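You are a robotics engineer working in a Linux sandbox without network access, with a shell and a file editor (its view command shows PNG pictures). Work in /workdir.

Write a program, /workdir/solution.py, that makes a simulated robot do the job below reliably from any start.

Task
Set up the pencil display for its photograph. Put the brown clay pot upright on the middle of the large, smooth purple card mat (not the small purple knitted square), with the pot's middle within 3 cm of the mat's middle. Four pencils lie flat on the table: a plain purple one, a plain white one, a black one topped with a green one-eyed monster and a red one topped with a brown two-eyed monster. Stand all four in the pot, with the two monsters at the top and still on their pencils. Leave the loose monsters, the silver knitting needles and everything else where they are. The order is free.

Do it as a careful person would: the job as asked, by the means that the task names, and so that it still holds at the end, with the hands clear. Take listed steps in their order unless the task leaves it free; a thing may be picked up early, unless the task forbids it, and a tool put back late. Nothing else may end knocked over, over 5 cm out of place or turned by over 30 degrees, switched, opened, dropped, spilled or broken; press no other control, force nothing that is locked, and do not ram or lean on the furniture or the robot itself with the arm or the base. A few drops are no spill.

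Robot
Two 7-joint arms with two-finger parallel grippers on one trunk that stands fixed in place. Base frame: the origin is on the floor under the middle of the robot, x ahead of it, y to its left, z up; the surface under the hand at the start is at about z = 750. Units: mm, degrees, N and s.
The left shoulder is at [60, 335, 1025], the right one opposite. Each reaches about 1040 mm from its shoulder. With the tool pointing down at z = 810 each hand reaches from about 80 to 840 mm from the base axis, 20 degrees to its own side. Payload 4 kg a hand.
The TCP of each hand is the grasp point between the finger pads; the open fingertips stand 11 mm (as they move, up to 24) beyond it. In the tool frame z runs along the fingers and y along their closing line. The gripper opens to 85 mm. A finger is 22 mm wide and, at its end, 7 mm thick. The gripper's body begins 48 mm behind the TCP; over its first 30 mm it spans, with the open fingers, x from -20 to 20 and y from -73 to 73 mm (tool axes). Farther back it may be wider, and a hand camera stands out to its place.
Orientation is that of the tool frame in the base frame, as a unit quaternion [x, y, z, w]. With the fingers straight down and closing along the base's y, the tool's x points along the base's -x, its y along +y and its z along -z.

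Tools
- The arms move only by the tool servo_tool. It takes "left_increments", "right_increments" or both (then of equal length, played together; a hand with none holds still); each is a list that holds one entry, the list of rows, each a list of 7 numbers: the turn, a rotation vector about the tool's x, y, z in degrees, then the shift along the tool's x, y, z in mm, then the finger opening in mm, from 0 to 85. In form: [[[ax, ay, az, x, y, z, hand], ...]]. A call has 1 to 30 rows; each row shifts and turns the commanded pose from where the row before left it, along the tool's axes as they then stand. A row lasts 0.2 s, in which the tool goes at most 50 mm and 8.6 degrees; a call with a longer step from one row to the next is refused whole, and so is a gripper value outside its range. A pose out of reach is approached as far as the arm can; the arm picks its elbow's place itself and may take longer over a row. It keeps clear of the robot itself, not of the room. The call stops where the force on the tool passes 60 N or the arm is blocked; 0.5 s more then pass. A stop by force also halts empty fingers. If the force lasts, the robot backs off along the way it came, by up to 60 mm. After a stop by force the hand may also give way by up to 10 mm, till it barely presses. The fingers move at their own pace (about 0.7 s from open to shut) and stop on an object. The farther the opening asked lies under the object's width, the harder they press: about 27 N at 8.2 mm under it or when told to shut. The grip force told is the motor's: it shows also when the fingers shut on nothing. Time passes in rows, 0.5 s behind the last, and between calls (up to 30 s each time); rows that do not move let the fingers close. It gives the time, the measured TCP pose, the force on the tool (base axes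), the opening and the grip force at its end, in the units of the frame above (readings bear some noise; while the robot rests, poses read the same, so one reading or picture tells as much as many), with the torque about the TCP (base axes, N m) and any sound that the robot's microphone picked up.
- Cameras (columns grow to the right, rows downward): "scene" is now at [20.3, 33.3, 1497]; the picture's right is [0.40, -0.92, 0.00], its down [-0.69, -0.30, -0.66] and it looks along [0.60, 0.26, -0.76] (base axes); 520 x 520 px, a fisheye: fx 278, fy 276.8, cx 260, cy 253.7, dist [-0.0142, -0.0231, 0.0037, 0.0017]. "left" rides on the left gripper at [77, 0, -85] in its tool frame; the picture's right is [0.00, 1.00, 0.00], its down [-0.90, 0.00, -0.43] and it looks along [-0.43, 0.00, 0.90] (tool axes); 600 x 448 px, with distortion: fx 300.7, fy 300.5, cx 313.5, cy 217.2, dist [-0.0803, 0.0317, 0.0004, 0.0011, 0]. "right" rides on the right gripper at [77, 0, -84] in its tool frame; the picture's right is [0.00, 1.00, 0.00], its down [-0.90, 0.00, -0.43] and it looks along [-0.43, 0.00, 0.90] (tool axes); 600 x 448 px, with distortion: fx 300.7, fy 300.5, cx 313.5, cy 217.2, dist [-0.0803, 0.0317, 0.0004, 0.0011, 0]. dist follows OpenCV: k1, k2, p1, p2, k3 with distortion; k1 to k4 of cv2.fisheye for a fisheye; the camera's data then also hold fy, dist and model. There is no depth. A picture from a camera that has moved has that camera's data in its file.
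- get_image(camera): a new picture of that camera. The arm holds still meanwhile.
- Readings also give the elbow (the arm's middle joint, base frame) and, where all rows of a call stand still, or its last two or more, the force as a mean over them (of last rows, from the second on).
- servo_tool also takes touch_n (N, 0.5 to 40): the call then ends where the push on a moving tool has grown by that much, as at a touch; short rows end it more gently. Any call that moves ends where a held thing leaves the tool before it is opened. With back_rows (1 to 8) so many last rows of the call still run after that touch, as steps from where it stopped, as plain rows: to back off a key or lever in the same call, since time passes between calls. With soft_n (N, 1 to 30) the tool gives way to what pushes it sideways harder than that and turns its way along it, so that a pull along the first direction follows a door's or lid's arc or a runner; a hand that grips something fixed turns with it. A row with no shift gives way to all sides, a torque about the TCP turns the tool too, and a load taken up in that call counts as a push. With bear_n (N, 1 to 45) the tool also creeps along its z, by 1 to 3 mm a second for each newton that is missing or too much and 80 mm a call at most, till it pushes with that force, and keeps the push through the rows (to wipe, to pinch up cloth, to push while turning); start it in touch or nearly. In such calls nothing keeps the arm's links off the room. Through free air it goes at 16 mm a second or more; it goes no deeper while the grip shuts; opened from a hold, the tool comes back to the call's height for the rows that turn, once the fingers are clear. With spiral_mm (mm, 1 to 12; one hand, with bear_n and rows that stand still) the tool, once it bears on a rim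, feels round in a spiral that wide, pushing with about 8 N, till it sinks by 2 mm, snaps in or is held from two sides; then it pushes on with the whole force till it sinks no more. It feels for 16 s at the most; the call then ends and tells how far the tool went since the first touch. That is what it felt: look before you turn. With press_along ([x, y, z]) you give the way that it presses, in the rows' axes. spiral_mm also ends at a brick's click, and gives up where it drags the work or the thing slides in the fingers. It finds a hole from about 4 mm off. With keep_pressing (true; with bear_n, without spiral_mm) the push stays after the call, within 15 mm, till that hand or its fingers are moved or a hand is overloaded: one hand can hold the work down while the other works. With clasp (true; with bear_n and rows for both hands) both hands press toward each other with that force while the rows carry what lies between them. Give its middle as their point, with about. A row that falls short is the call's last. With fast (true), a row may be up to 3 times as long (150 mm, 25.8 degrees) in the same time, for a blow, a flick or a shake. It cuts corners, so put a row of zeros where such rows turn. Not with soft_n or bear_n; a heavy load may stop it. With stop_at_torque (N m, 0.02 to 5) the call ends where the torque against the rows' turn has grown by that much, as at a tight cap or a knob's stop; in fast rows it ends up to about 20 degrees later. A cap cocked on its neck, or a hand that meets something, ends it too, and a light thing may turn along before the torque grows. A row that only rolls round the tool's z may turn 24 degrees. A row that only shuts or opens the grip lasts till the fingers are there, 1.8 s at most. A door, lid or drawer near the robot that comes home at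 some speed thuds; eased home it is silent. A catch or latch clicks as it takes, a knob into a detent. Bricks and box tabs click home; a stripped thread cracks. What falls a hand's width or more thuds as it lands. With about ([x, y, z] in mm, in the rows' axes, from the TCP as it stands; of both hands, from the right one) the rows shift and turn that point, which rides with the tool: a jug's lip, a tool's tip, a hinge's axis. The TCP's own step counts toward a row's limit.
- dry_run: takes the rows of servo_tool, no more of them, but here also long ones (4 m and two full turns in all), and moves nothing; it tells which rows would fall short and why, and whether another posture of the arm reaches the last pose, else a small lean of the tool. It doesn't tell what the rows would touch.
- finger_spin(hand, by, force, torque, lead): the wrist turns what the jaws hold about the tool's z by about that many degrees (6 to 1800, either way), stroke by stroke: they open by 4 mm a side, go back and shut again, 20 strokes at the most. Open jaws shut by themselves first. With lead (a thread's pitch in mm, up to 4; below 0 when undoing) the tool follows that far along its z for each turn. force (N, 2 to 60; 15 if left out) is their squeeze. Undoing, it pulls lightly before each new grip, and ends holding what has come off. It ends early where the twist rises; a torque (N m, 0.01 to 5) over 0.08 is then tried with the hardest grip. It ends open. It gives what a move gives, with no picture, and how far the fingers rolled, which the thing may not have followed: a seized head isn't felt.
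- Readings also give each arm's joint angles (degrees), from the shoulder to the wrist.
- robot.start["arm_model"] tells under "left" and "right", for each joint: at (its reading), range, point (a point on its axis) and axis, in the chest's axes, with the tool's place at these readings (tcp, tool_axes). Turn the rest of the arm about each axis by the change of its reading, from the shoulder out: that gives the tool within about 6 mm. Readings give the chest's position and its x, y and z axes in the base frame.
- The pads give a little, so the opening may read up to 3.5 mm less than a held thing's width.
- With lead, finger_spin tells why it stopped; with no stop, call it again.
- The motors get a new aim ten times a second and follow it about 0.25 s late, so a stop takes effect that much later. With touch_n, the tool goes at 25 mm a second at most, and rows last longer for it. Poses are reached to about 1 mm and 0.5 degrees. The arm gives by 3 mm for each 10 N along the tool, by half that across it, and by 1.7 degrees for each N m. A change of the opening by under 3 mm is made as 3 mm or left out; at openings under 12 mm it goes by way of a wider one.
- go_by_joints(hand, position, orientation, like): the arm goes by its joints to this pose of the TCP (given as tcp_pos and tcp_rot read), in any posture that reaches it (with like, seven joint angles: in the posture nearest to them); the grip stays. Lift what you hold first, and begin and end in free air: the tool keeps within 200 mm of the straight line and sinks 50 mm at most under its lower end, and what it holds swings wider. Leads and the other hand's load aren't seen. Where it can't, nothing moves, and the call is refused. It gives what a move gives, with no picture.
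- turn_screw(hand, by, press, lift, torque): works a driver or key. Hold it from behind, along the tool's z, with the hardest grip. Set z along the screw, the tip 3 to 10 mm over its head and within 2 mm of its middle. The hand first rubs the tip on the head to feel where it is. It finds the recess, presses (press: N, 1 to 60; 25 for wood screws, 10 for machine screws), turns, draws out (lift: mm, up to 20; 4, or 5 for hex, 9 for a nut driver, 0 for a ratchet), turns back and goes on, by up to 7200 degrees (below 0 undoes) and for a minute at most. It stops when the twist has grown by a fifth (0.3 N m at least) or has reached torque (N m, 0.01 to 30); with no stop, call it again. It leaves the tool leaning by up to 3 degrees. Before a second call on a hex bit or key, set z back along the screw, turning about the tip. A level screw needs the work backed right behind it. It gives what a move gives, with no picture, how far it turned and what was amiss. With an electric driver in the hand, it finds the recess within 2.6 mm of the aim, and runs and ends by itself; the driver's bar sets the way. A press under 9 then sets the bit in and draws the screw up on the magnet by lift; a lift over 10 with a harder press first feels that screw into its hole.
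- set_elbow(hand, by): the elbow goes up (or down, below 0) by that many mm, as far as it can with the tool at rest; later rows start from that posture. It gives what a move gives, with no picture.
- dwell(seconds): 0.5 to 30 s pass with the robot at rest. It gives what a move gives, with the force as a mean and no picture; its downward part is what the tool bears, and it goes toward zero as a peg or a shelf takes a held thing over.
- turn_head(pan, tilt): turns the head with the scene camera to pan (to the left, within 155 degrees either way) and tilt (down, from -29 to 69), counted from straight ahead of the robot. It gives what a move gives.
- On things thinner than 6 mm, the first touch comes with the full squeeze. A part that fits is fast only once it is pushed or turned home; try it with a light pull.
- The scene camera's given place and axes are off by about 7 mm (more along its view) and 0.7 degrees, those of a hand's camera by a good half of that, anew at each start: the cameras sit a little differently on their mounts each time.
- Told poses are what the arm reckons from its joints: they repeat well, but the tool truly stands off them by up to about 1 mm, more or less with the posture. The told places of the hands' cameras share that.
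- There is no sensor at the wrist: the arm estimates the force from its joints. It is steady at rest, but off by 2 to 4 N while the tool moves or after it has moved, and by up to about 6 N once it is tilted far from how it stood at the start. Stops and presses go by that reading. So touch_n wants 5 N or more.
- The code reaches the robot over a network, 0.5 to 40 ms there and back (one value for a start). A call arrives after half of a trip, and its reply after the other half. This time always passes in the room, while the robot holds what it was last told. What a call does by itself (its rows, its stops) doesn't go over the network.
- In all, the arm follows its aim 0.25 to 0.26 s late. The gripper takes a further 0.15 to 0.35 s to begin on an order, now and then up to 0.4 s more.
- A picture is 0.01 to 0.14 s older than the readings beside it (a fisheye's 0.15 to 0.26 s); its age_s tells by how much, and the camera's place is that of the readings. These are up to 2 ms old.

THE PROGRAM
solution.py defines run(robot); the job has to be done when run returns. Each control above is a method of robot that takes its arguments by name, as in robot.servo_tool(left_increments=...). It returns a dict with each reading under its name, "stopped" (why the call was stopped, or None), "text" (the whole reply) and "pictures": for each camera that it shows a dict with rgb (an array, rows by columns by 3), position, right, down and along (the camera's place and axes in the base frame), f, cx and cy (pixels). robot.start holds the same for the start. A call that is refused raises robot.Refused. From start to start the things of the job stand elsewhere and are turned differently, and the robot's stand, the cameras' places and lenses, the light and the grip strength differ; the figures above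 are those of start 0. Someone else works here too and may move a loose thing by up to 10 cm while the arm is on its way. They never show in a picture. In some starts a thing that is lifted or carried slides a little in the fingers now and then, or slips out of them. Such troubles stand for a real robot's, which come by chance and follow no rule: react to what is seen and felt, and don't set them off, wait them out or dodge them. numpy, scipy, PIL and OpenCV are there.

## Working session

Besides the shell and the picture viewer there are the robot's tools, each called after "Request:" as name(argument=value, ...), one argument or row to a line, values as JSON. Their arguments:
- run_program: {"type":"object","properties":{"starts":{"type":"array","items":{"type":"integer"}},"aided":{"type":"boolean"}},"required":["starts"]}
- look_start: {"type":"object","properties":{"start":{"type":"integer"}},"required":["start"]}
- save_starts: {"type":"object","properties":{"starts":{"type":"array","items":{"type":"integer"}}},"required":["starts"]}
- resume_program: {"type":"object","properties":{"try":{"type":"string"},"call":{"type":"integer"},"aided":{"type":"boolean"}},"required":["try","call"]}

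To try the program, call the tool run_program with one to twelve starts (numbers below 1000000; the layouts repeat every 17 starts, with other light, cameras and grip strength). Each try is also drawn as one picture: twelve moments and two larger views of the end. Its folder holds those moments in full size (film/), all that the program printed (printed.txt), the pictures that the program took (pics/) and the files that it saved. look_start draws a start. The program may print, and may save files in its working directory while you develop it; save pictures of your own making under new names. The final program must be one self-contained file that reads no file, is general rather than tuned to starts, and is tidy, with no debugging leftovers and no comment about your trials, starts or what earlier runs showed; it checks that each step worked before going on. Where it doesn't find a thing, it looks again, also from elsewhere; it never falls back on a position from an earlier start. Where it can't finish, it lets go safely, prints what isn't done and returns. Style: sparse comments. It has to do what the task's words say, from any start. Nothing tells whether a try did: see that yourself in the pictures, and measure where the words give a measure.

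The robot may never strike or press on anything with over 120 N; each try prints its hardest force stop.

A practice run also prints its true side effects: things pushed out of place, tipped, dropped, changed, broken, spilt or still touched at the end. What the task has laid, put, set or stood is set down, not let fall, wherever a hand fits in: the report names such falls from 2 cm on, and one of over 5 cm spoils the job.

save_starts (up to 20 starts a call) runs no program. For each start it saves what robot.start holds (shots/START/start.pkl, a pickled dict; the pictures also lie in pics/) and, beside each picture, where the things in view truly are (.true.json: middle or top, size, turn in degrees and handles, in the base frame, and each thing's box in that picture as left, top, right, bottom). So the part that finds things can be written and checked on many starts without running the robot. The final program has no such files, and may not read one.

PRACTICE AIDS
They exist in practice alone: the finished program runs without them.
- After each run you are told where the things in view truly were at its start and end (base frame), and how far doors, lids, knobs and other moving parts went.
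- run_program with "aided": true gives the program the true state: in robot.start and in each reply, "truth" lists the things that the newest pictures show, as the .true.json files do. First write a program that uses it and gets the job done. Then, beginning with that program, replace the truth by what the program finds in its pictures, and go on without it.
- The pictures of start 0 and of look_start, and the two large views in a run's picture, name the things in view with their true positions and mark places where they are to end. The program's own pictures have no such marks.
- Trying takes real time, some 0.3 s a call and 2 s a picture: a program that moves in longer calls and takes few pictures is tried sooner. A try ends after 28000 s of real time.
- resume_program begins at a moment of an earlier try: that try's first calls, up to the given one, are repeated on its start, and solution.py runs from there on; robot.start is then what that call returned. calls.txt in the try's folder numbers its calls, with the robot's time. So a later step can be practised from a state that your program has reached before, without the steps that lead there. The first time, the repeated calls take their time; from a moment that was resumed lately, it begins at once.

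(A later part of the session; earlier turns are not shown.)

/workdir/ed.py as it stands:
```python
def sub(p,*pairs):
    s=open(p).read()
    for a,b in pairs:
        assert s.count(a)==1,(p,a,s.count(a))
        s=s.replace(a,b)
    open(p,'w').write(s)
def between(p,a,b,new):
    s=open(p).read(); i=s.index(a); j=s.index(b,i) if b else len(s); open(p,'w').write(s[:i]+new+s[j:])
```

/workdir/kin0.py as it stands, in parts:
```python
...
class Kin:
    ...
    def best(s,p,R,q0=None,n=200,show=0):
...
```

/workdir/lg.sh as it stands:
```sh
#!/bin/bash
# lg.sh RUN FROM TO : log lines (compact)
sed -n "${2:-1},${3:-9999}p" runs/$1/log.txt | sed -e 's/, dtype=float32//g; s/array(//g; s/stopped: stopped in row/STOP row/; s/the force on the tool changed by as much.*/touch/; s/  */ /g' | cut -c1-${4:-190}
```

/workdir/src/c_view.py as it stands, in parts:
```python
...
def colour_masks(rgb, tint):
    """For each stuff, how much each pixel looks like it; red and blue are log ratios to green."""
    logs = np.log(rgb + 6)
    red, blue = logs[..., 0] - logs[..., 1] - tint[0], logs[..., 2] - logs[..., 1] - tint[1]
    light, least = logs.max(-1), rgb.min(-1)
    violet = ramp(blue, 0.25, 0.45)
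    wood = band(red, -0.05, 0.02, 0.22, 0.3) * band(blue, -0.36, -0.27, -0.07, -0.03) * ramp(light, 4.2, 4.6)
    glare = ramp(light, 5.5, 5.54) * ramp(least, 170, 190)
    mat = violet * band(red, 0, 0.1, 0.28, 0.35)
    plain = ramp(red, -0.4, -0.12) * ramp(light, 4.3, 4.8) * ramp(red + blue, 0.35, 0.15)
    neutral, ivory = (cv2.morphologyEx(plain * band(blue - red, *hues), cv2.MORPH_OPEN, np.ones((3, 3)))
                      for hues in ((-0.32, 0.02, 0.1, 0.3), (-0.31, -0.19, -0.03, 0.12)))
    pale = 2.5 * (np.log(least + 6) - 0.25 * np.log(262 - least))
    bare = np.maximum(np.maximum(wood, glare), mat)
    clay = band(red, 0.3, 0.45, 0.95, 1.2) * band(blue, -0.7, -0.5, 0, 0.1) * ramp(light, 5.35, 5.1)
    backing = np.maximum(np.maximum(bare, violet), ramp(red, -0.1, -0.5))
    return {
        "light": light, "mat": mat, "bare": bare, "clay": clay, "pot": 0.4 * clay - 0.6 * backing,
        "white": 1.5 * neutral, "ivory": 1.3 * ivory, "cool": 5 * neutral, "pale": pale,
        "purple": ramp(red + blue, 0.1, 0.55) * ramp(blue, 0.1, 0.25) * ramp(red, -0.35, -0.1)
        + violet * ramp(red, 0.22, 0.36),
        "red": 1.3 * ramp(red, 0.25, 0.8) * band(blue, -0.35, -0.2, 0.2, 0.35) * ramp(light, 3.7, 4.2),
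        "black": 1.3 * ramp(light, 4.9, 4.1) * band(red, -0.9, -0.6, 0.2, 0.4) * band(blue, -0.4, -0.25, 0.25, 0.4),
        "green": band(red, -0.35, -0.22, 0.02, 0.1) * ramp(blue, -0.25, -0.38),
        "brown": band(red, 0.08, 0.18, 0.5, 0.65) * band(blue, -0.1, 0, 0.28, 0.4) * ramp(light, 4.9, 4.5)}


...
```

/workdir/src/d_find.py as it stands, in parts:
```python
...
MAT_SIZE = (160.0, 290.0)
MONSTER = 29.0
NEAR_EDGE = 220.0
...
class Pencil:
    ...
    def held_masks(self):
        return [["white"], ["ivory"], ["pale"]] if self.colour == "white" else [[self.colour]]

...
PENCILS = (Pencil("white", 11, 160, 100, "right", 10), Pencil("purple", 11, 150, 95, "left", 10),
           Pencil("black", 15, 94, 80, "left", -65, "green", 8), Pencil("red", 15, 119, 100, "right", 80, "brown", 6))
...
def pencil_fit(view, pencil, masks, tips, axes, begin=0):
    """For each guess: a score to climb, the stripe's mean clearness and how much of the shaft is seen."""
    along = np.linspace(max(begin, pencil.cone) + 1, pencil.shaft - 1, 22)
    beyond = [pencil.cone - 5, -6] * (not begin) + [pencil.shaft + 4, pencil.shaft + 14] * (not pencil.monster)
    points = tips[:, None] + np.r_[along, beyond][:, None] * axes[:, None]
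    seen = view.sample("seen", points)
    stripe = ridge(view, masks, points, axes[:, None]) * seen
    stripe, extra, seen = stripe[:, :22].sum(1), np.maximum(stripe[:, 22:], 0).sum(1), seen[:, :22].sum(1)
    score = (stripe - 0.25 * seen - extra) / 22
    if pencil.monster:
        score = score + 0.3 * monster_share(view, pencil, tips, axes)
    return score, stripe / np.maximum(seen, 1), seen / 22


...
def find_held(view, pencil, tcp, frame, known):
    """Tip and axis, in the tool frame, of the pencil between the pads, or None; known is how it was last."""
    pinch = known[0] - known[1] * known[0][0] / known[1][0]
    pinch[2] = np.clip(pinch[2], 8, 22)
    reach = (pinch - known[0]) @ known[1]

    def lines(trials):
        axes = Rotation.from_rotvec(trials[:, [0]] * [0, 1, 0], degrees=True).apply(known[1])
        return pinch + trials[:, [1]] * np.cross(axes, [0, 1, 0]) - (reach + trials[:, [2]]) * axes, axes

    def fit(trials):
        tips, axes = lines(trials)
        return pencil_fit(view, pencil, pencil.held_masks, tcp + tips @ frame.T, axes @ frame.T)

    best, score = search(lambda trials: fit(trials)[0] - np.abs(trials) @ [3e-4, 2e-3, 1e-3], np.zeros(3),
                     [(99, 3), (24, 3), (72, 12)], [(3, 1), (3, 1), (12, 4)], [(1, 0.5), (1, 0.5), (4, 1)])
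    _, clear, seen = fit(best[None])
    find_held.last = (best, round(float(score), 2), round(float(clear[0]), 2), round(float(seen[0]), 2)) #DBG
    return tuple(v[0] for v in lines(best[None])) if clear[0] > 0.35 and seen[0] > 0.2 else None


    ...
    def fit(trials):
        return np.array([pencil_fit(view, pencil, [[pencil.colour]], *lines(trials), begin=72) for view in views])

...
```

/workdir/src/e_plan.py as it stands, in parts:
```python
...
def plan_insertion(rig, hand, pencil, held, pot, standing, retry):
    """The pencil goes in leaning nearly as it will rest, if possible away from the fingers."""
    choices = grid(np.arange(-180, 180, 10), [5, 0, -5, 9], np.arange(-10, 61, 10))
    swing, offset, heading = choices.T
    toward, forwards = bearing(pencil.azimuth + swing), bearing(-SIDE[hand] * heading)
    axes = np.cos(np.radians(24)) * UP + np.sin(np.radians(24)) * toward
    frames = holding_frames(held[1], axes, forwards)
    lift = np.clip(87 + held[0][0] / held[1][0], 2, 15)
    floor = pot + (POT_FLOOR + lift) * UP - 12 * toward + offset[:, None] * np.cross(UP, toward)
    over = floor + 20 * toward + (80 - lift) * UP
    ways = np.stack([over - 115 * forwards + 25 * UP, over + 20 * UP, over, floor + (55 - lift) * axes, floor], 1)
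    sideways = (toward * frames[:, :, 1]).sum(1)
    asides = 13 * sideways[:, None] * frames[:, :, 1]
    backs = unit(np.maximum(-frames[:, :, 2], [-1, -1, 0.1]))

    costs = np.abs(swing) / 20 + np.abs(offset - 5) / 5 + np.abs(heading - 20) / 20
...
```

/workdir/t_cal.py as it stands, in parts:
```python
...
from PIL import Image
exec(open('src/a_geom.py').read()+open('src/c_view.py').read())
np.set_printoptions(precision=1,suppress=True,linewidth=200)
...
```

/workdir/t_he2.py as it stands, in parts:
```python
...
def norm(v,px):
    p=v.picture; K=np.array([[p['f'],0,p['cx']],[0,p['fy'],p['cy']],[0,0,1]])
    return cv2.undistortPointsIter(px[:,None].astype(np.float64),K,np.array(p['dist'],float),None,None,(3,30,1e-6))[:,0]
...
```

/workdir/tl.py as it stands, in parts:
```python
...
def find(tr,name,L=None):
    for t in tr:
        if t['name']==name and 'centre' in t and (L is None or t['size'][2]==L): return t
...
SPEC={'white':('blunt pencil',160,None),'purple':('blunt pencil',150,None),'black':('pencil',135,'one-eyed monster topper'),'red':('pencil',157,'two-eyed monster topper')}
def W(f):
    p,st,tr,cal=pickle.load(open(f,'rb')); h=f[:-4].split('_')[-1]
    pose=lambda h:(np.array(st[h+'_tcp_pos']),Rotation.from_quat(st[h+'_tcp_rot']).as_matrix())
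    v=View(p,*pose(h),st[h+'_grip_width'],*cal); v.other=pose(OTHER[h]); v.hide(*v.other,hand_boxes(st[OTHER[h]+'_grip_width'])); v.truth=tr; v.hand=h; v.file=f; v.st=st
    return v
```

View /tmp/a.png

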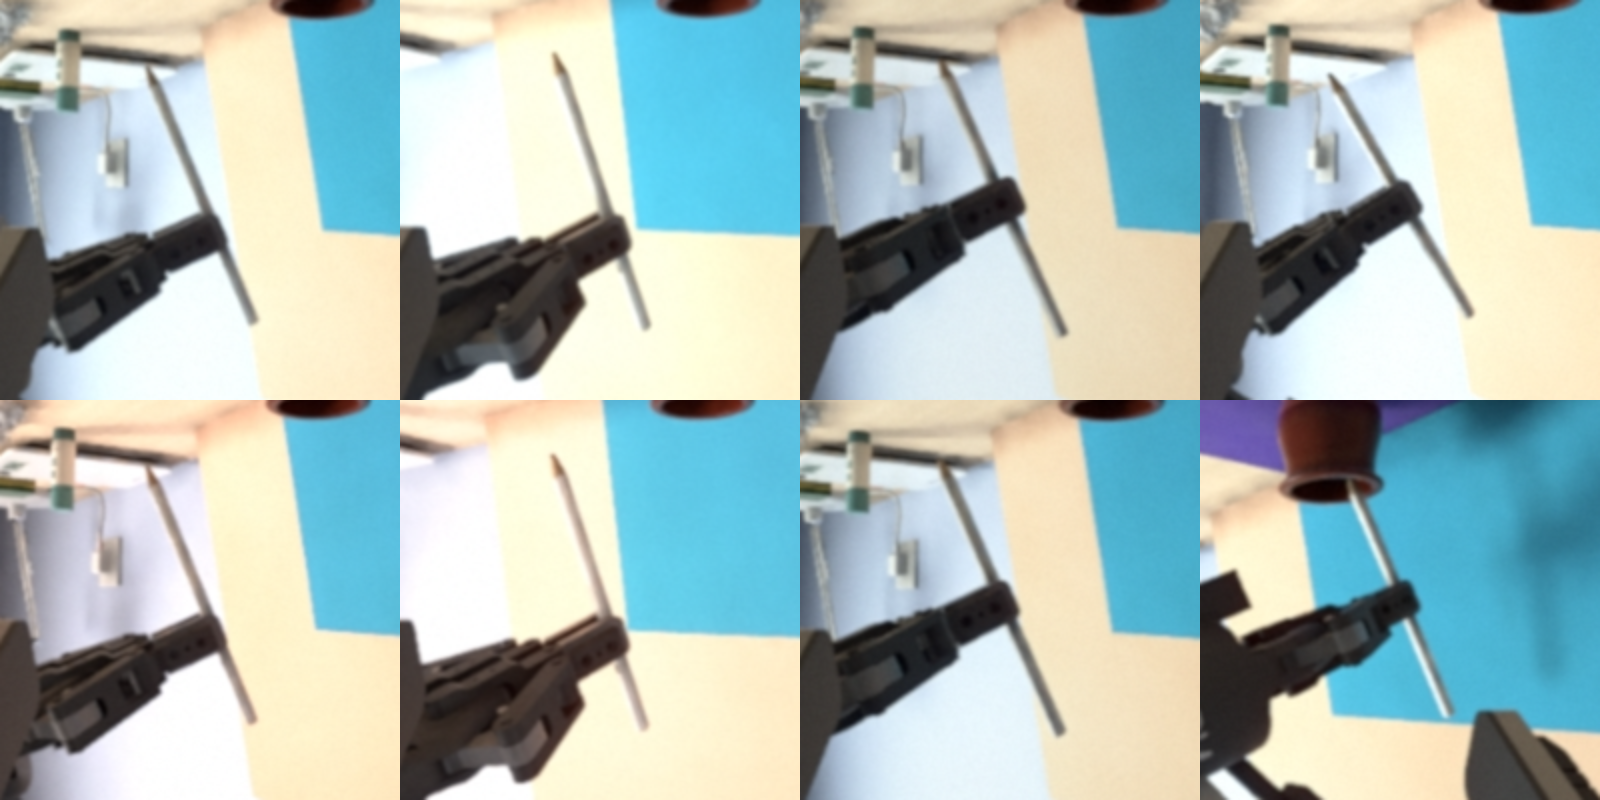

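```bash
cd /workdir && python - <<'E'
from ed import *
sub('src/c_view.py',('"cool": 5 * neutral, "pale": pale,','"cool": 5 * neutral, "pale": pale, "shade": -0.7 * pale,'))
sub('src/d_find.py',('[["white"], ["ivory"], ["pale"]]','[["white"], ["ivory"], ["pale"], ["shade"]]'),('MONSTER = 29.0','MONSTER = 31.5'))
E
cat > t_h2.py <<'E'
from tl import *
res=[]
for run in sys.argv[1:]:
  for f in sorted(glob.glob(f'runs/{run}*/*see_held*')):
    v=W(f)
    for P in PENCILS:
        name,L,_=SPEC[P.colour]
        t=find(v.truth,name,L)
        if not t: continue
        c=(np.array(t['centre'])-v.other[0])@v.other[1]
        if abs(c[1])<4 and np.linalg.norm(c)<70 and t['centre'][2]>800:
            g=find_held(v,P,*v.other,(np.array([-P.grip,0,20.]),np.array([1.,0,0])))
            e=c-g[0]-L/2*g[1] if g else np.full(3,np.nan)
            tilt=t['tilt']-np.degrees(np.arccos((v.other[1]@g[1])[2])) if g else np.nan
            res.append((P.colour,f[5:],find_held.last,e,tilt))
pickle.dump(res,open('/tmp/h.pkl','wb'))
for P in PENCILS:
    r=[x for x in res if x[0]==P.colour]; E=np.array([[*x[3],x[4],*x[2][1:]] for x in r])
    print(P.colour,len(r),'nan',np.isnan(E[:,0]).sum()); print(np.nanpercentile(E*[1,1,1,1,100,100,100],[0,10,50,90,100],axis=0))
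    for x in r:
        if not np.abs(x[3]).max()<5 or x[2][2]<0.5: print('  ',*x[1:])
E
time python t_h2.py 010 011
```

```text
white 52 nan 0
[[ -4.3  -1.1  -3.5  -3.2  35.   73.   77. ]
 [ -0.9  -0.7  -2.2  -0.9  44.   83.1  81. ]
 [  3.6   0.3  -0.8  -0.1  55.5  96.   82. ]
 [  9.2   1.    0.7   0.5  61.  100.   86. ]
 [ 12.2   1.3   3.    1.1  64.  100.   86. ]]
   010_start1/020_see_held_left.pkl (array([ 0.,  1., 10.]), 0.56, 0.98, 0.78) [9.5 1.  0.1] 0.37010872440604103
   010_start1/021_see_held_left.pkl (array([-1.,  1.,  9.]), 0.61, 1.0, 0.86) [9.2 0.4 0.6] -0.9822209510024393
   010_start2/022_see_held_left.pkl (array([ 0.5,  1.5, 10. ]), 0.53, 0.93, 0.84) [ 8.1  0.3 -0.4] 0.38818480387672594
   010_start3/020_see_held_left.pkl (array([0.5, 1. , 4. ]), 0.57, 0.99, 0.82) [5.8 0.5 0.2] 0.37377055417384497
   011_start10/030_see_held_left.pkl (array([-1.,  2., -3.]), 0.44, 0.82, 0.82) [ 5.7 -0.3 -1.8] -0.9834006659816268
   011_start10/031_see_held_left.pkl (array([0.5, 0. , 4. ]), 0.41, 0.78, 0.82) [11.7  0.2 -0.3] 0.490093546293366
   011_start11/020_see_held_left.pkl (array([0.5, 2.5, 5. ]), 0.43, 0.84, 0.82) [ 5.9 -0.  -1.5] 0.4251888343524115
   011_start11/027_see_held_left.pkl (array([-1. ,  1.5, -4. ]), 0.42, 0.82, 0.81) [ 8.8 -0.  -1. ] -0.8184381919694168
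   011_start12/021_see_held_left.pkl (array([ 0. , -2.5,  5. ]), 0.58, 0.99, 0.82) [5.6 0.7 0.8] -0.48788068374431504
   011_start13/022_see_held_left.pkl (array([-0.5,  4. ,  7. ]), 0.55, 0.96, 0.85) [ 7.7 -0.1 -3. ] -0.5118905436193408
   011_start5/023_see_held_left.pkl (array([-0.5,  2.5,  5. ]), 0.52, 0.97, 0.82) [ 5.9  0.9 -2.1] 0.011597673758018345
   011_start5/037_see_held_left.pkl (array([ -0.5,  -2. , -11. ]), 0.35, 0.73, 0.82) [ 8.   0.7 -0.6] -0.7400760559457034
   011_start5/038_see_held_left.pkl (array([ -0.5,  -1. , -12. ]), 0.57, 0.99, 0.86) [ 7.3  1.2 -2.1] -0.6201532859453565
   011_start5/039_see_held_left.pkl (array([ 0. , -2.5, -9. ]), 0.44, 0.84, 0.81) [10.3  1.1 -0.7] -0.125412998529562
   011_start5/046_see_held_left.pkl (array([ 1., -1., 12.]), 0.38, 0.76, 0.82) [12.2  0.4 -1. ] -0.017871891549336993
   011_start5/055_see_held_left.pkl (array([ 2.5, -4. , -3. ]), 0.44, 0.9, 0.77) [ 6.   0.4 -2.3] -0.0809039806167462
   011_start5/064_see_held_left.pkl (array([  1. ,  -2.5, -12. ]), 0.62, 1.0, 0.86) [6.7 0.8 3. ] 1.149578480242333
   011_start6/024_see_held_left.pkl (array([-2.5, -0.5,  6. ]), 0.48, 0.86, 0.81) [ 7.  -0.4  0.3] -1.955714486907592
   011_start7/033_see_held_left.pkl (array([ 0. ,  1.5, -7. ]), 0.54, 0.96, 0.84) [11.6 -0.8 -1.9] 0.35173154440519383
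purple 39 nan 0
[[ -4.7  -1.5  -2.1  -0.4  42.   78.   64. ]
 [ -3.   -1.2  -1.2  -0.4  51.8  90.   77. ]
 [  0.6  -0.1  -0.3   0.1  56.   95.   77. ]
 [  2.5   0.8   0.6   0.5  58.  100.   82. ]
 [  4.1   1.2   1.    0.7  63.  100.   86. ]]
black 45 nan 2
[[ -8.9  -1.5  -7.   -5.3  14.    0.   19. ]
 [ -3.9  -0.9  -2.2  -1.8  45.   72.8  33.6]
 [ -2.6  -0.2  -0.4  -0.3  68.   94.   64. ]
 [  4.9   0.4   0.9   0.7  78.  100.   68. ]
 [ 12.    0.9   2.3   1.5  79.  100.   73. ]]
   010_start1/042_see_held_right.pkl (array([ 8.5, -7.5,  6. ]), 0.76, 0.92, 0.73) [ 5.5 -0.6 -2.9] -0.7096569037561409
   010_start1/043_see_held_right.pkl (array([ 11.5, -10.5,   7. ]), 0.72, 0.88, 0.73) [ 7.3 -0.8 -1.1] 0.25406605672278815
   010_start3/042_see_held_right.pkl (array([  9.5, -10.5,  -6. ]), 0.72, 1.0, 0.68) [-6.4 -0.   2.3] 0.14122396529624126
   011_start12/040_see_held_right.pkl (array([11., -9.,  7.]), 0.47, 0.81, 0.36) [ 5.3 -0.6 -1.2] 0.39437799880756685
   011_start7/051_see_held_right.pkl (array([ 8.5, -6.5,  5. ]), 0.68, 0.86, 0.67) [ 5.6 -0.4 -3.2] -0.7255364432503022
   011_start7/065_see_held_left.pkl (array([ 24.5,  -5. , -20. ]), 0.15, 0.02, 0.5) [nan nan nan] nan
   011_start7/066_see_held_left.pkl (array([ 12.,  -8., -30.]), 0.14, 0.0, 0.19) [nan nan nan] nan
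   011_start7/073_see_held_right.pkl (array([ 0.,  0., -1.]), 0.31, 0.55, 0.45) [12.  -0.5 -7. ] -5.2964413111765545
   011_start7/074_see_held_right.pkl (array([  1.5,  -9. , -21. ]), 0.45, 0.98, 0.26) [-8.9 -1.   2.1] -4.309534653282988
red 45 nan 0
[[ -5.9  -1.5  -4.8  -1.3  49.   68.   36. ]
 [ -4.1  -0.7  -1.7  -0.4  59.4  77.4  68. ]
 [ -1.8  -0.   -0.1  -0.1  76.   93.   73. ]
 [  0.4   0.9   0.9   0.3  80.   98.   75.6]
 [  2.8   1.6   1.6   1.   82.  100.   77. ]]
   011_start10/058_see_held_left.pkl (array([ 6. , -8.5, -2. ]), 0.56, 0.88, 0.55) [-5.  -0.6  0. ] -0.15230234873213533
   011_start11/058_see_held_left.pkl (array([ 4.5, -6.5, -4. ]), 0.71, 0.85, 0.71) [-5.9  0.9  0.1] -0.33945539723609386
real	0m25.803s
user	0m26.336s
sys	0m0.815s
```

```bash
cd /workdir && python - <<'E'
from ed import *
sub('src/d_find.py',
('''    beyond = [pencil.cone - 5, -6] * (not begin) + [pencil.shaft + 4, pencil.shaft + 14] * (not pencil.monster)
''','''    beyond = [pencil.cone - 4, -6] if pencil.monster else [pencil.shaft + 3, pencil.shaft + 8, pencil.shaft + 14, 0, -6]
    beyond = [place for place in beyond if place > begin or not begin]
'''),
('''    _, clear, seen = fit(best[None])
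    find_held.last''','''    _, clear, seen = fit(best[None])
    best[2] *= abs(best[2]) > 8
    find_held.last'''),
("if clear[0] > 0.35 and seen[0] > 0.2 else None","if clear[0] > 0.5 and seen[0] > 0.2 else None"))
sub('src/e_plan.py',("np.clip(87 + held[0][0] / held[1][0], 2, 15)","np.clip(93 + held[0][0] / held[1][0], 2, 20)"))
E
sed -i 's/best\[2\] \*= abs(best\[2\]) > 8/best[2] *= abs(best[2]) > 0/' src/d_find.py; python t_h2.py 010 011; sed -i 's/best\[2\] \*= abs(best\[2\]) > 0/best[2] *= abs(best[2]) > 8/' src/d_find.py
```

```text
white 52 nan 0
[[ -2.6  -1.1  -3.9  -3.2  35.   71.   77. ]
 [ -0.8  -0.7  -2.1  -0.7  44.1  83.1  81. ]
 [  1.5   0.3  -0.8  -0.1  57.   97.   82. ]
 [  4.9   1.    0.6   0.5  61.  100.   86. ]
 [  9.5   1.3   3.    1.1  64.  100.   86. ]]
   010_start1/020_see_held_left.pkl (array([ 0.,  1., 10.]), 0.56, 0.98, 0.78) [9.5 1.  0.1] 0.37010872440604103
   011_start5/046_see_held_left.pkl (array([ 0.5, -0.5,  5. ]), 0.39, 0.77, 0.82) [ 5.1  0.4 -1.1] -0.5079052817143257
   011_start5/064_see_held_left.pkl (array([  1. ,  -2.5, -13. ]), 0.59, 0.99, 0.85) [5.7 0.8 3. ] 1.149578480242333
   011_start6/024_see_held_left.pkl (array([-2.5, -0.5,  6. ]), 0.49, 0.86, 0.81) [ 7.  -0.4  0.3] -1.955714486907592
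purple 39 nan 0
[[ -4.7  -1.5  -2.1  -0.4  42.   78.   64. ]
 [ -3.5  -1.2  -1.2  -0.4  51.8  90.   77. ]
 [  0.   -0.1  -0.3   0.1  56.   95.   77. ]
 [  1.8   0.8   0.6   0.5  58.  100.   82. ]
 [  3.9   1.2   1.    0.7  61.  100.   86. ]]
black 45 nan 2
[[ -9.   -1.5  -7.   -5.3  14.    0.   19. ]
 [ -3.8  -0.9  -2.2  -1.7  45.   72.   35.4]
 [ -2.3  -0.2  -0.3  -0.3  68.   93.   64. ]
 [  4.4   0.4   1.    0.8  78.  100.   68. ]
 [ 12.    0.9   2.5   1.7  79.  100.   73. ]]
   010_start1/043_see_held_right.pkl (array([ 11.5, -10.5,   7. ]), 0.72, 0.88, 0.73) [ 7.3 -0.8 -1.1] 0.25406605672278815
   011_start7/051_see_held_right.pkl (array([ 8.5, -6.5,  5. ]), 0.68, 0.86, 0.67) [ 5.6 -0.4 -3.2] -0.7255364432503022
   011_start7/065_see_held_left.pkl (array([ 24.5,  -5. , -20. ]), 0.15, 0.02, 0.5) [nan nan nan] nan
   011_start7/066_see_held_left.pkl (array([ 12.,  -8., -30.]), 0.14, 0.0, 0.19) [nan nan nan] nan
   011_start7/073_see_held_right.pkl (array([ 0.,  0., -1.]), 0.31, 0.55, 0.45) [12.  -0.5 -7. ] -5.2964413111765545
   011_start7/074_see_held_right.pkl (array([  1. ,  -9.5, -21. ]), 0.45, 0.98, 0.26) [-9.  -1.   2.5] -4.653421894993979
red 45 nan 0
[[ -5.9  -1.5  -4.8  -1.3  49.   68.   36. ]
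 [ -4.1  -0.7  -1.7  -0.4  59.4  77.4  68. ]
 [ -1.8  -0.   -0.2  -0.1  76.   93.   73. ]
 [  0.4   0.9   0.9   0.3  80.   98.   75.6]
 [  2.8   1.6   1.6   1.   82.  100.   77. ]]
   011_start10/058_see_held_left.pkl (array([ 6. , -8.5, -2. ]), 0.56, 0.88, 0.55) [-5.  -0.6  0. ] -0.15230234873213533
   011_start11/058_see_held_left.pkl (array([ 4.5, -6.5, -4. ]), 0.71, 0.85, 0.71) [-5.9  0.9  0.1] -0.33945539723609386
```

```bash
cd /workdir && ./lg.sh 011_start7 215 430 170 | grep -v "plan cost\|insertion\|travel"
```

```text
 look 61 reach_pencil right t349 pot(844,-19,784)/0 white(869,-21,822)/35 purple(830,3,824)/34 black(811,-74,798)/118 red(309,-25,759)/84
 look 62 descend right t353 pot(844,-19,784)/0 white(869,-21,822)/35 purple(830,3,824)/34 black(811,-74,798)/118 red(309,-25,759)/84
 descend 55 (0.96, 0.95, 1.0) [-1.4 2.1 0. ]
 look 63 descend right t355 pot(844,-19,784)/0 white(869,-21,822)/35 purple(830,3,824)/34 black(811,-74,798)/118 red(309,-25,759)/84
 descend 16 (0.92, 0.9, 1.0) [ 0.6 -0.8 0. ]
 STOP row 5 (right hand): touch
 touch [ 0.3 -0.3 1.4]
 look 64 descend right t359 pot(844,-19,784)/0 white(869,-21,822)/35 purple(830,3,824)/34 black(811,-74,798)/118 red(309,-25,759)/84
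 descend 0 (0.61, 0.56, 1.0) [-0.3 0.4 0. ]
 held ([-60.7, 0. , 42.7]), [ 0.9, -0. , -0.4])) 4.4
> stand right black t362 cpu13
 goal near other arm -47.365900834930606
 goal near other arm -47.38319847115733
 goal near other arm -47.283191483264275
 look 65 see_held left t383 pot(844,-18,784)/0 white(869,-21,822)/35 purple(830,4,824)/34 black(725,-45,943)/55 red(309,-25,759)/84
 see_held ([ 1. , -2.5, -4. ]), 0.18, 0.02, 0.5)
 look 66 see_held left t389 pot(844,-18,784)/0 white(869,-21,822)/35 purple(830,4,824)/34 black(725,-45,943)/55 red(309,-25,759)/84
 see_held ([ -9.5, -5.5, -16. ]), 0.16, 0.0, 0.18)
> lay_down right black t389 cpu14
 goal near other arm -25.906240906048033
 goal near other arm -25.906240906036324
 goal near other arm -25.90624090604946
 STOP row 19 (right hand): touch
TROUBLE the black pencil is not seen in the fingers
> move_pencil black t421 cpu15
 look 67 overview left t425 pot(844,-18,784)/0 white(869,-21,822)/35 purple(830,4,824)/34 black(486,-73,761)/82 red(309,-25,759)/84
 goal near other arm -110.37113917109195
 goal near other arm -110.37972469126761
 goal near other arm -110.36226709608273
 look 68 reach_pencil left t435 pot(844,-18,784)/0 white(869,-21,822)/35 purple(830,4,824)/34 black(486,-73,761)/82 red(309,-25,759)/84
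 look 69 descend left t439 pot(844,-18,784)/0 white(869,-21,822)/35 purple(830,4,824)/34 black(486,-73,761)/82 red(309,-25,759)/84
 descend 55 (0.97, 0.99, 1.0) [0. 0. 0.]
 look 70 descend left t441 pot(844,-18,784)/0 white(869,-21,822)/35 purple(830,4,824)/34 black(486,-73,761)/82 red(309,-25,759)/84
 descend 16 (0.82, 0.91, 1.0) [-0.8 0.5 0. ]
 STOP row 5 (left hand): touch
 touch [-0.8 -0.2 -1.1]
 look 71 descend left t444 pot(844,-18,784)/0 white(869,-21,822)/35 purple(830,4,824)/34 black(486,-73,761)/82 red(309,-25,759)/84
 descend 0 (0.82, 0.91, 1.0) [-0.9 0.5 0. ]
 held ([-61.2, 0. , 22.9]), [ 1. , -0. , -0.1])) 6.8
> stand left black t448 cpu15
 look 72 see_held right t468 pot(844,-18,784)/0 white(869,-21,822)/35 purple(830,4,824)/34 black(743,-28,918)/24 red(309,-25,759)/84
 see_held ([0., 0., 2.]), 0.79, 1.0, 0.66)
 drift [ 0. -1. 0.]
 helderr black [-2.6 -0.1 -0.5] tilt0 held [-63.2 0. 23.2] [ 1. 0. -0.1] False
 look 73 see_held right t473 pot(844,-18,784)/0 white(869,-21,822)/35 purple(830,4,824)/34 black(857,-49,914)/24 red(309,-25,759)/84
 see_held ([0., 0., 4.]), 0.34, 0.88, 0.36)
 drift [-2. -1.5 0. ]
 helderr black [ 0.8 -0.5 -1.1] tilt-0 held [-67.1 0. 23.7] [ 1. 0. -0.1] False
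 look 74 see_held right t476 pot(844,-18,784)/0 white(869,-21,822)/35 purple(830,4,824)/34 black(855,-46,869)/24 red(309,-25,759)/84
 see_held ([ -3.5, -0.5, -12. ]), 0.45, 0.82, 0.31)
 drift [-2. -1.5 0. ]
 helderr black [-12.3 -1. 0.3] tilt-2 held [-55.7 0. 18.1] [ 1. 0. -0.1] False
> withdraw left black t482 cpu16
> inspect t488 cpu16
 look 75 sight_pot left t496 pot(842,-48,784)/0 white(868,-46,824)/34 purple(840,-21,824)/42 black(823,-62,820)/50 red(309,-25,759)/84
 look 76 sight_pot right t496 pot(842,-48,784)/0 white(868,-46,824)/34 purple(840,-21,824)/42 black(823,-62,820)/50 red(309,-25,759)/84
 pot [ -1.1 -30.6 0. ] [[ -1.5, -30. , 0. ]), [ -1.5, -31. , 0. ])]
 standing? black ([ 21.5, 7. , -20. , 1. , -8. ]), 0.22, [54., 28.]), [20., 34.]))
 standing? purple ([-13. , -18.5, 1. , 22. , 4. ]), 0.12, [77., 0.]), [0, 0]))
 standing? white ([-16.5, -3. , 21. , 5. , 0. ]), 0.31, [56., 56.]), [0, 0]))
 look 77 inspect left t502 pot(842,-48,784)/0 white(868,-46,824)/34 purple(840,-21,824)/42 black(823,-62,820)/50 red(309,-25,759)/84
 standing? black ([ 18.5, 13. , -20. , -8. , 0. ]), 0.09, [ 41., -26., 41.]), [58., 58., 40.]))
 look 78 inspect right t510 pot(842,-48,784)/0 white(868,-46,824)/34 purple(840,-21,824)/42 black(823,-62,820)/50 red(309,-25,759)/84
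 standing? black ([ 10., 20., -21., -8., 0.]), 0.02, [ 37., -21., 20., -1.]), [46., 80., 60., 58.]))
 = mat [832.6 -15.7 750. ] pot [842.1 -48.5 750. ] [('purple', 71, 36), ('white', 12, 33)]
> place_pot t510 cpu17
 look 79 see_pot left t521 pot(842,-48,784)/0 white(868,-46,824)/34 purple(840,-21,824)/42 black(823,-62,820)/50 red(309,-25,759)/84
 look 80 see_pot left t524 pot(842,-48,784)/0 white(868,-46,824)/34 purple(840,-21,825)/42 black(828,-67,820)/50 red(309,-25,759)/84
 look 81 see_pot left t527 pot(842,-48,784)/0 white(868,-46,824)/34 purple(840,-21,825)/42 black(829,-67,820)/50 red(309,-25,759)/84
 look 82 see_pot left t529 pot(842,-48,784)/0 white(868,-46,824)/34 purple(840,-21,825)/42 black(829,-67,820)/50 red(309,-25,759)/84
 look 83 place_pot left t532 pot(842,-49,809)/0 white(867,-46,848)/34 purple(839,-22,849)/42 black(828,-68,845)/50 red(309,-25,759)/84
 carry None False 65.3
 look 84 place_pot left t533 pot(832,-16,809)/0 white(857,-13,848)/34 purple(829,12,849)/42 black(818,-35,844)/50 red(309,-25,759)/84
 carry None False 65.3
 STOP row 11 (left hand): touch
 look 85 see_pot left t540 pot(833,-15,784)/0 white(859,-13,823)/34 purple(831,12,824)/42 black(820,-35,820)/50 red(309,-25,759)/84
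 = mat [832.6 -15.7 750. ] pot [833.4 -16.1 750. ] [('purple', 71, 36), ('white', 12, 33)]
> inspect t540 cpu18
 look 86 sight_pot left t553 pot(833,-15,784)/0 white(859,-13,823)/34 purple(831,12,824)/42 black(820,-35,820)/50 red(309,-25,759)/84
 look 87 sight_pot right t553 pot(833,-15,784)/0 white(859,-13,823)/34 purple(831,12,824)/42 black(820,-35,820)/50 red(309,-25,759)/84
 pot [-0. 0. 0.] [[0., 0., 0.]), [0., 0., 0.])]
 standing? white ([-15., -15., 22., 0., 0.]), 0.34, [83., 35.]), [0, 0]))
 standing? purple ([ 13.5, 15. , -15. , 6. , 0. ]), 0.25, [ 0., 100.]), [0, 0]))
 = mat [832.6 -15.7 750. ] pot [833.4 -16.1 750. ] [('white', 22, 34), ('purple', -162, 26)]
> move_pencil black t553 cpu18
 look 88 overview left t560 pot(833,-15,784)/0 white(859,-13,823)/34 purple(831,12,824)/42 black(820,-35,820)/50 red(309,-25,759)/84
 look 89 overview left t562 pot(833,-15,784)/0 white(859,-13,823)/34 purple(831,12,824)/42 black(820,-35,820)/50 red(309,-25,759)/84
 look 90 overview left t565 pot(833,-15,784)/0 white(859,-13,823)/34 purple(831,12,824)/42 black(820,-35,820)/50 red(309,-25,759)/84
 look 91 overview left t570 pot(833,-15,784)/0 white(859,-13,823)/34 purple(831,12,824)/42 black(820,-35,820)/50 red(309,-25,759)/84
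 look 92 overview right t576 pot(833,-15,784)/0 white(859,-13,823)/34 purple(831,12,824)/42 black(820,-35,820)/50 red(309,-25,759)/84
 look 93 overview left t578 pot(833,-15,784)/0 white(859,-13,823)/34 purple(831,12,824)/42 black(820,-35,820)/50 red(309,-25,759)/84
 look 94 overview right t580 pot(833,-15,784)/0 white(859,-13,823)/34 purple(831,12,824)/42 black(820,-35,820)/50 red(309,-25,759)/84
 look 95 overview left t583 pot(833,-15,784)/0 white(859,-13,823)/34 purple(831,12,824)/42 black(820,-35,820)/50 red(309,-25,759)/84
 look 96 reach_pencil right t592 pot(833,-15,784)/0 white(859,-13,823)/34 purple(831,12,824)/42 black(820,-35,820)/50 red(309,-25,759)/84
TROUBLE the black pencil is no longer where it was
> move_pencil black t592 cpu19
 look 97 overview left t595 pot(833,-15,784)/0 white(859,-13,823)/34 purple(831,12,824)/42 black(820,-35,820)/50 red(309,-25,759)/84
 look 98 overview left t597 pot(833,-15,784)/0 white(859,-13,823)/34 purple(831,12,824)/42 black(820,-35,820)/50 red(309,-25,759)/84
 look 99 overview left t600 pot(833,-15,784)/0 white(859,-13,823)/34 purple(831,12,824)/42 black(820,-35,820)/50 red(309,-25,759)/84
 look 100 overview left t605 pot(833,-15,784)/0 white(859,-13,823)/34 purple(831,12,824)/42 black(820,-35,820)/50 red(309,-25,759)/84
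 look 101 overview right t613 pot(833,-15,784)/0 white(859,-13,823)/34 purple(831,12,824)/42 black(820,-35,820)/50 red(309,-25,759)/84
 look 102 overview left t616 pot(833,-15,784)/0 white(859,-13,823)/34 purple(831,12,824)/42 black(820,-35,820)/50 red(309,-25,759)/84
 look 103 overview right t618 pot(833,-15,784)/0 white(859,-13,823)/34 purple(831,12,824)/42 black(820,-35,820)/50 red(309,-25,759)/84
 look 104 overview left t621 pot(833,-15,784)/0 white(859,-13,823)/34 purple(831,12,824)/42 black(820,-35,820)/50 red(309,-25,759)/84
 look 105 reach_pencil right t626 pot(833,-15,784)/0 white(859,-13,823)/34 purple(831,12,824)/42 black(820,-35,820)/50 red(309,-25,759)/84
TROUBLE the black pencil is no longer where it was
> move_pencil black t626 cpu20
 look 106 overview left t630 pot(833,-15,784)/0 white(859,-13,823)/34 purple(831,12,824)/42 black(820,-35,820)/50 red(309,-25,759)/84
 look 107 overview left t632 pot(833,-15,784)/0 white(859,-13,823)/34 purple(831,12,824)/42 black(820,-35,820)/50 red(309,-25,759)/84
 look 108 overview left t635 pot(833,-15,784)/0 white(859,-13,823)/34 purple(831,12,824)/42 black(820,-35,820)/50 red(309,-25,759)/84
 look 109 overview left t640 pot(833,-15,784)/0 white(859,-13,823)/34 purple(831,12,824)/42 black(820,-35,820)/50 red(309,-25,759)/84
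 look 110 overview right t646 pot(833,-15,784)/0 white(859,-13,823)/34 purple(831,12,824)/42 black(820,-35,820)/50 red(309,-25,759)/84
 look 111 overview left t648 pot(833,-15,784)/0 white(859,-13,823)/34 purple(831,12,824)/42 black(820,-35,820)/50 red(309,-25,759)/84
 look 112 overview right t650 pot(833,-15,784)/0 white(859,-13,823)/34 purple(831,12,824)/42 black(820,-35,820)/50 red(309,-25,759)/84
 look 113 overview left t653 pot(833,-15,784)/0 white(859,-13,823)/34 purple(831,12,824)/42 black(820,-35,820)/50 red(309,-25,759)/84
 look 114 reach_pencil right t660 pot(833,-15,784)/0 white(859,-13,823)/34 purple(831,12,824)/42 black(820,-35,820)/50 red(309,-25,759)/84
TROUBLE the black pencil is no longer where it was
> move_pencil red t660 cpu21
 look 115 overview right t666 pot(833,-15,784)/0 white(859,-13,823)/34 purple(831,12,824)/42 black(820,-35,820)/50 red(309,-25,759)/84
 look 116 reach_pencil right t677 pot(833,-15,784)/0 white(859,-13,823)/34 purple(831,12,824)/42 black(820,-35,820)/50 red(309,-25,759)/84
 look 117 descend right t681 pot(833,-15,784)/0 white(859,-13,823)/34 purple(831,12,824)/42 black(820,-35,820)/50 red(309,-25,759)/84
 descend 55 (1.04, 0.99, 1.0) [-0. -0.5 0. ]
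 look 118 descend right t683 pot(833,-15,784)/0 white(859,-13,823)/34 purple(831,12,824)/42 black(820,-35,820)/50 red(309,-25,759)/84
 descend 16 (0.97, 0.92, 1.0) [0. 0.5 0. ]
 STOP row 5 (right hand): touch
 touch [-0.9 0.2 -0.7]
 look 119 descend right t686 pot(833,-15,784)/0 white(859,-13,823)/34 purple(831,12,824)/42 black(820,-35,820)/50 red(309,-25,759)/84
 descend 0 (0.89, 0.87, 0.95) [0. 0. 0.]
 held ([-99.2, -0. , 22.1]), [ 1. , 0. , -0.1])) 8.0
> stand right red t690 cpu22
 look 120 see_held left t706 pot(833,-15,784)/0 white(859,-13,823)/34 purple(831,12,824)/42 black(820,-35,820)/50 red(760,-65,927)/25
 see_held ([ 0.5, -0.5, 7. ]), 0.78, 0.93, 0.73)
 drift [0. 0.5 0. ]
 helderr red [ 2.1 -1.3 0.2] tilt1 held [-106.1 0. 23.2] [ 1. 0. -0.1] False
 look 121 see_held left t712 pot(865,17,784)/0 white(890,17,823)/34 purple(864,44,824)/42 black(852,-3,820)/49 red(833,25,930)/26
 see_held ([-3.5, 0.5, -3. ]), 0.83, 0.94, 0.77)
 drift [31.5 32.5 0. ]
 helderr red [-0.1 -1.5 -0.2] tilt-0 held [-103.6 0. 17.1] [ 1. 0. -0.1] True
> withdraw right red t712 cpu22
 look 122 see_held left t718 pot(865,17,784)/0 white(890,17,823)/34 purple(864,44,824)/42 black(852,-3,820)/49 red(792,-31,932)/24
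 see_held ([ 1. , -1.5, -4. ]), 0.78, 0.94, 0.73)
 drift [-0.5 0. 0. ]
 helderr red [-4.1 -0.7 0.6] tilt1 held [-99.6 0. 17.1] [ 1. 0. -0.1] False
 look 123 see_held left t724 pot(865,17,784)/0 white(890,17,823)/34 purple(864,44,824)/42 black(853,-4,820)/49 red(865,54,922)/24
 see_held ([-2. , 2.5, 1. ]), 0.52, 0.98, 0.72)
 drift [-0.5 0. 0. ]
 helderr red [-3.4 -1. -0.9] tilt-1 held [-100.7 0. 16.2] [ 1. 0. -0.] False
 look 124 see_held left t727 pot(865,18,785)/2 white(891,20,825)/33 purple(863,44,823)/35 black(853,-2,821)/49 red(866,57,875)/24
 see_held ([ 0. , -0.5, 4. ]), 0.82, 0.95, 0.75)
```

```bash
cd /workdir && python sm.py 011; python sm.py 010; python sm.py 009
```

```text
011_start4    t323  we:45/29/z827 pe:66/29/z822 bk:-45/33/z813 rd:102/34/z823 | 
011_start5    t766  we:51/33/z824 pe:75/26/z824 bk:-45/35/z812 rd:117/34/z823 | 65:lay | 73:white pencil is not seen in the fingers | 95:right arm was stopped: stopped (right hand): the | 98:MOVE white [557 -50 754]>[618 -33 754] | 125:slip white [-79.5   0.   33.2] [ 1.   0.  -0.1] True | 135:lay | 143:white pencil is not seen in the fingers | 170:lay | 178:white pencil is not seen in the fingers | 206:slip white [-91.1   0.   55.1] [ 1.   0.  -0.3] True | 215:lay | 223:white pencil is not seen in the fingers | 328:slip black [-78.9   0.    7.8] [1.  0.  0.1] True
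011_start6    t348  we:56/35/z831 pe:87/35/z818 bk:-51/33/z813 rd:120/33/z822 | 14:MOVE pot [562 -28 783]>[ 585 -112  783] | 96:stopped in row 10 (left hand): the held thing left the tool; the com | 97:purple pencil is not in the fingers | 172:MOVE pot [837   2 784]>[846 -17 784]
011_start7    t804  we:18/32/z825 pe:73/31/z821 bk:-100/50/z820 rd:113/34/z824 | 14:MOVE pot [ 587 -112  783]>[515 -61 783] | 67:right arm was stopped: stopped (right hand): the | 70:MOVE white [ 440 -140  754]>[ 591 -102  754] | 74:white pencil is no longer where it was | 189:MOVE pot [835   3 784]>[844 -19 784] | 239:lay | 247:black pencil is not seen in the fingers | 288:MOVE pot [844 -18 784]>[842 -48 784] | 344:black pencil is no longer where it was | 365:black pencil is no longer where it was | 386:black pencil is no longer where it was | 412:MOVE pot [833 -15 784]>[865  17 784] | 415:slip red [-103.6    0.    17.1] [ 1.   0.  -0.1] True
011_start8    t322  we:45/33/z824 pe:66/26/z824 bk:-36/34/z812 rd:104/34/z823 | 177:slip red [-99.9   0.   -6.9] [1.  0.  0.2] True
011_start9    t312  we:32/33/z824 pe:54/29/z822 bk:-49/33/z813 rd:101/34/z823 | 
011_start10    t353  we:42/35/z823 pe:66/29/z822 bk:-49/30/z815 rd:93/30/z825 | 14:MOVE pot [625 -92 783]>[ 581 -136  783] | 63:right arm was stopped: stopped (right hand): the | 66:MOVE white [ 440 -140  754]>[567 -48 754]
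011_start11    t405  we:9/31/z825 pe:47/31/z821 bk:-80/35/z812 rd:95/34/z822 | 64:lay | 68:white pencil is not seen in the fingers
011_start12    t318  we:36/33/z824 pe:55/27/z824 bk:-45/34/z813 rd:113/35/z822 | 
011_start13    t315  we:27/34/z823 pe:47/28/z823 bk:-54/34/z813 rd:107/34/z822 | 
010_start1    t333  we:72/32/z825 pe:12/32/z820 bk:-84/35/z812 rd:122/35/z822 | 
010_start2    t338  we:90/32/z824 pe:5/34/z819 bk:-55/33/z813 rd:142/40/z825 | 
010_start3    t306  we:58/34/z824 pe:80/28/z823 bk:-21/33/z813 rd:124/35/z824 | 
009_start0    t648  we:48/33/z824 pe:-32/33/z820 bk:-108/34/z813 rd:106/34/z822 | 44:MOVE white [ 440 -140  754]>[ 385 -147  754] | 206:black pencil is no longer where it was | 240:black pencil is not in the fingers | 289:lay | 293:black pencil is not seen in the fingers
009_start1    t643  we:47/35/z823 pe:-38/33/z820 bk:175/82/z761 rd:142/115/z802 | 57:lay | 59:right arm was stopped: stopped (right hand): the | 164:pot is not seen upright on the mat | 176:pot is no longer where it was | 188:pot is no longer where it was | 201:pot is no longer where it was | 213:pot is no longer where it was | 248:pot left the fingers | 264:pot is no longer where it was | 280:pot is no longer where it was | 302:pot is no longer where it was | 324:pot is no longer where it was | 347:pot is no longer where it was | 369:pot is no longer where it was | 391:pot is no longer where it was | 413:pot is no longer where it was
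009_start2    t905  we:-13/28/z828 pe:-33/31/z821 bk:175/82/z761 rd:78/35/z821 | 337:pot is not seen upright on the mat | 350:pot is no longer where it was | 366:pot is no longer where it was | 379:pot is no longer where it was | 391:pot is no longer where it was | 403:pot is no longer where it was | 415:pot is no longer where it was | 428:pot is no longer where it was | 444:pot is no longer where it was | 460:pot is no longer where it was | 473:pot is no longer where it was | 486:pot is no longer where it was | 498:pot is no longer where it was | 511:pot is no longer where it was | 524:pot is no longer where it was
009_start3    t791  we:88/34/z823 pe:3/34/z819 bk:-60/33/z813 rd:149/84/z762 | 38:MOVE white [ 490 -190  754]>[ 469 -196  754] | 40:MOVE white [ 469 -196  754]>[ 441 -205  754] | 60:lay | 64:white pencil is not seen in the fingers | 87:lay | 91:white pencil is not seen in the fingers | 119:lay | 123:white pencil is not seen in the fingers | 244:red pencil is no longer where it was | 301:red pencil is no longer where it was | 350:red pencil is no longer where it was | 399:red pencil is no longer where it was | 448:red pencil is no longer where it was | 486:MOVE pot [884 -49 784]>[870 -40 784]
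```

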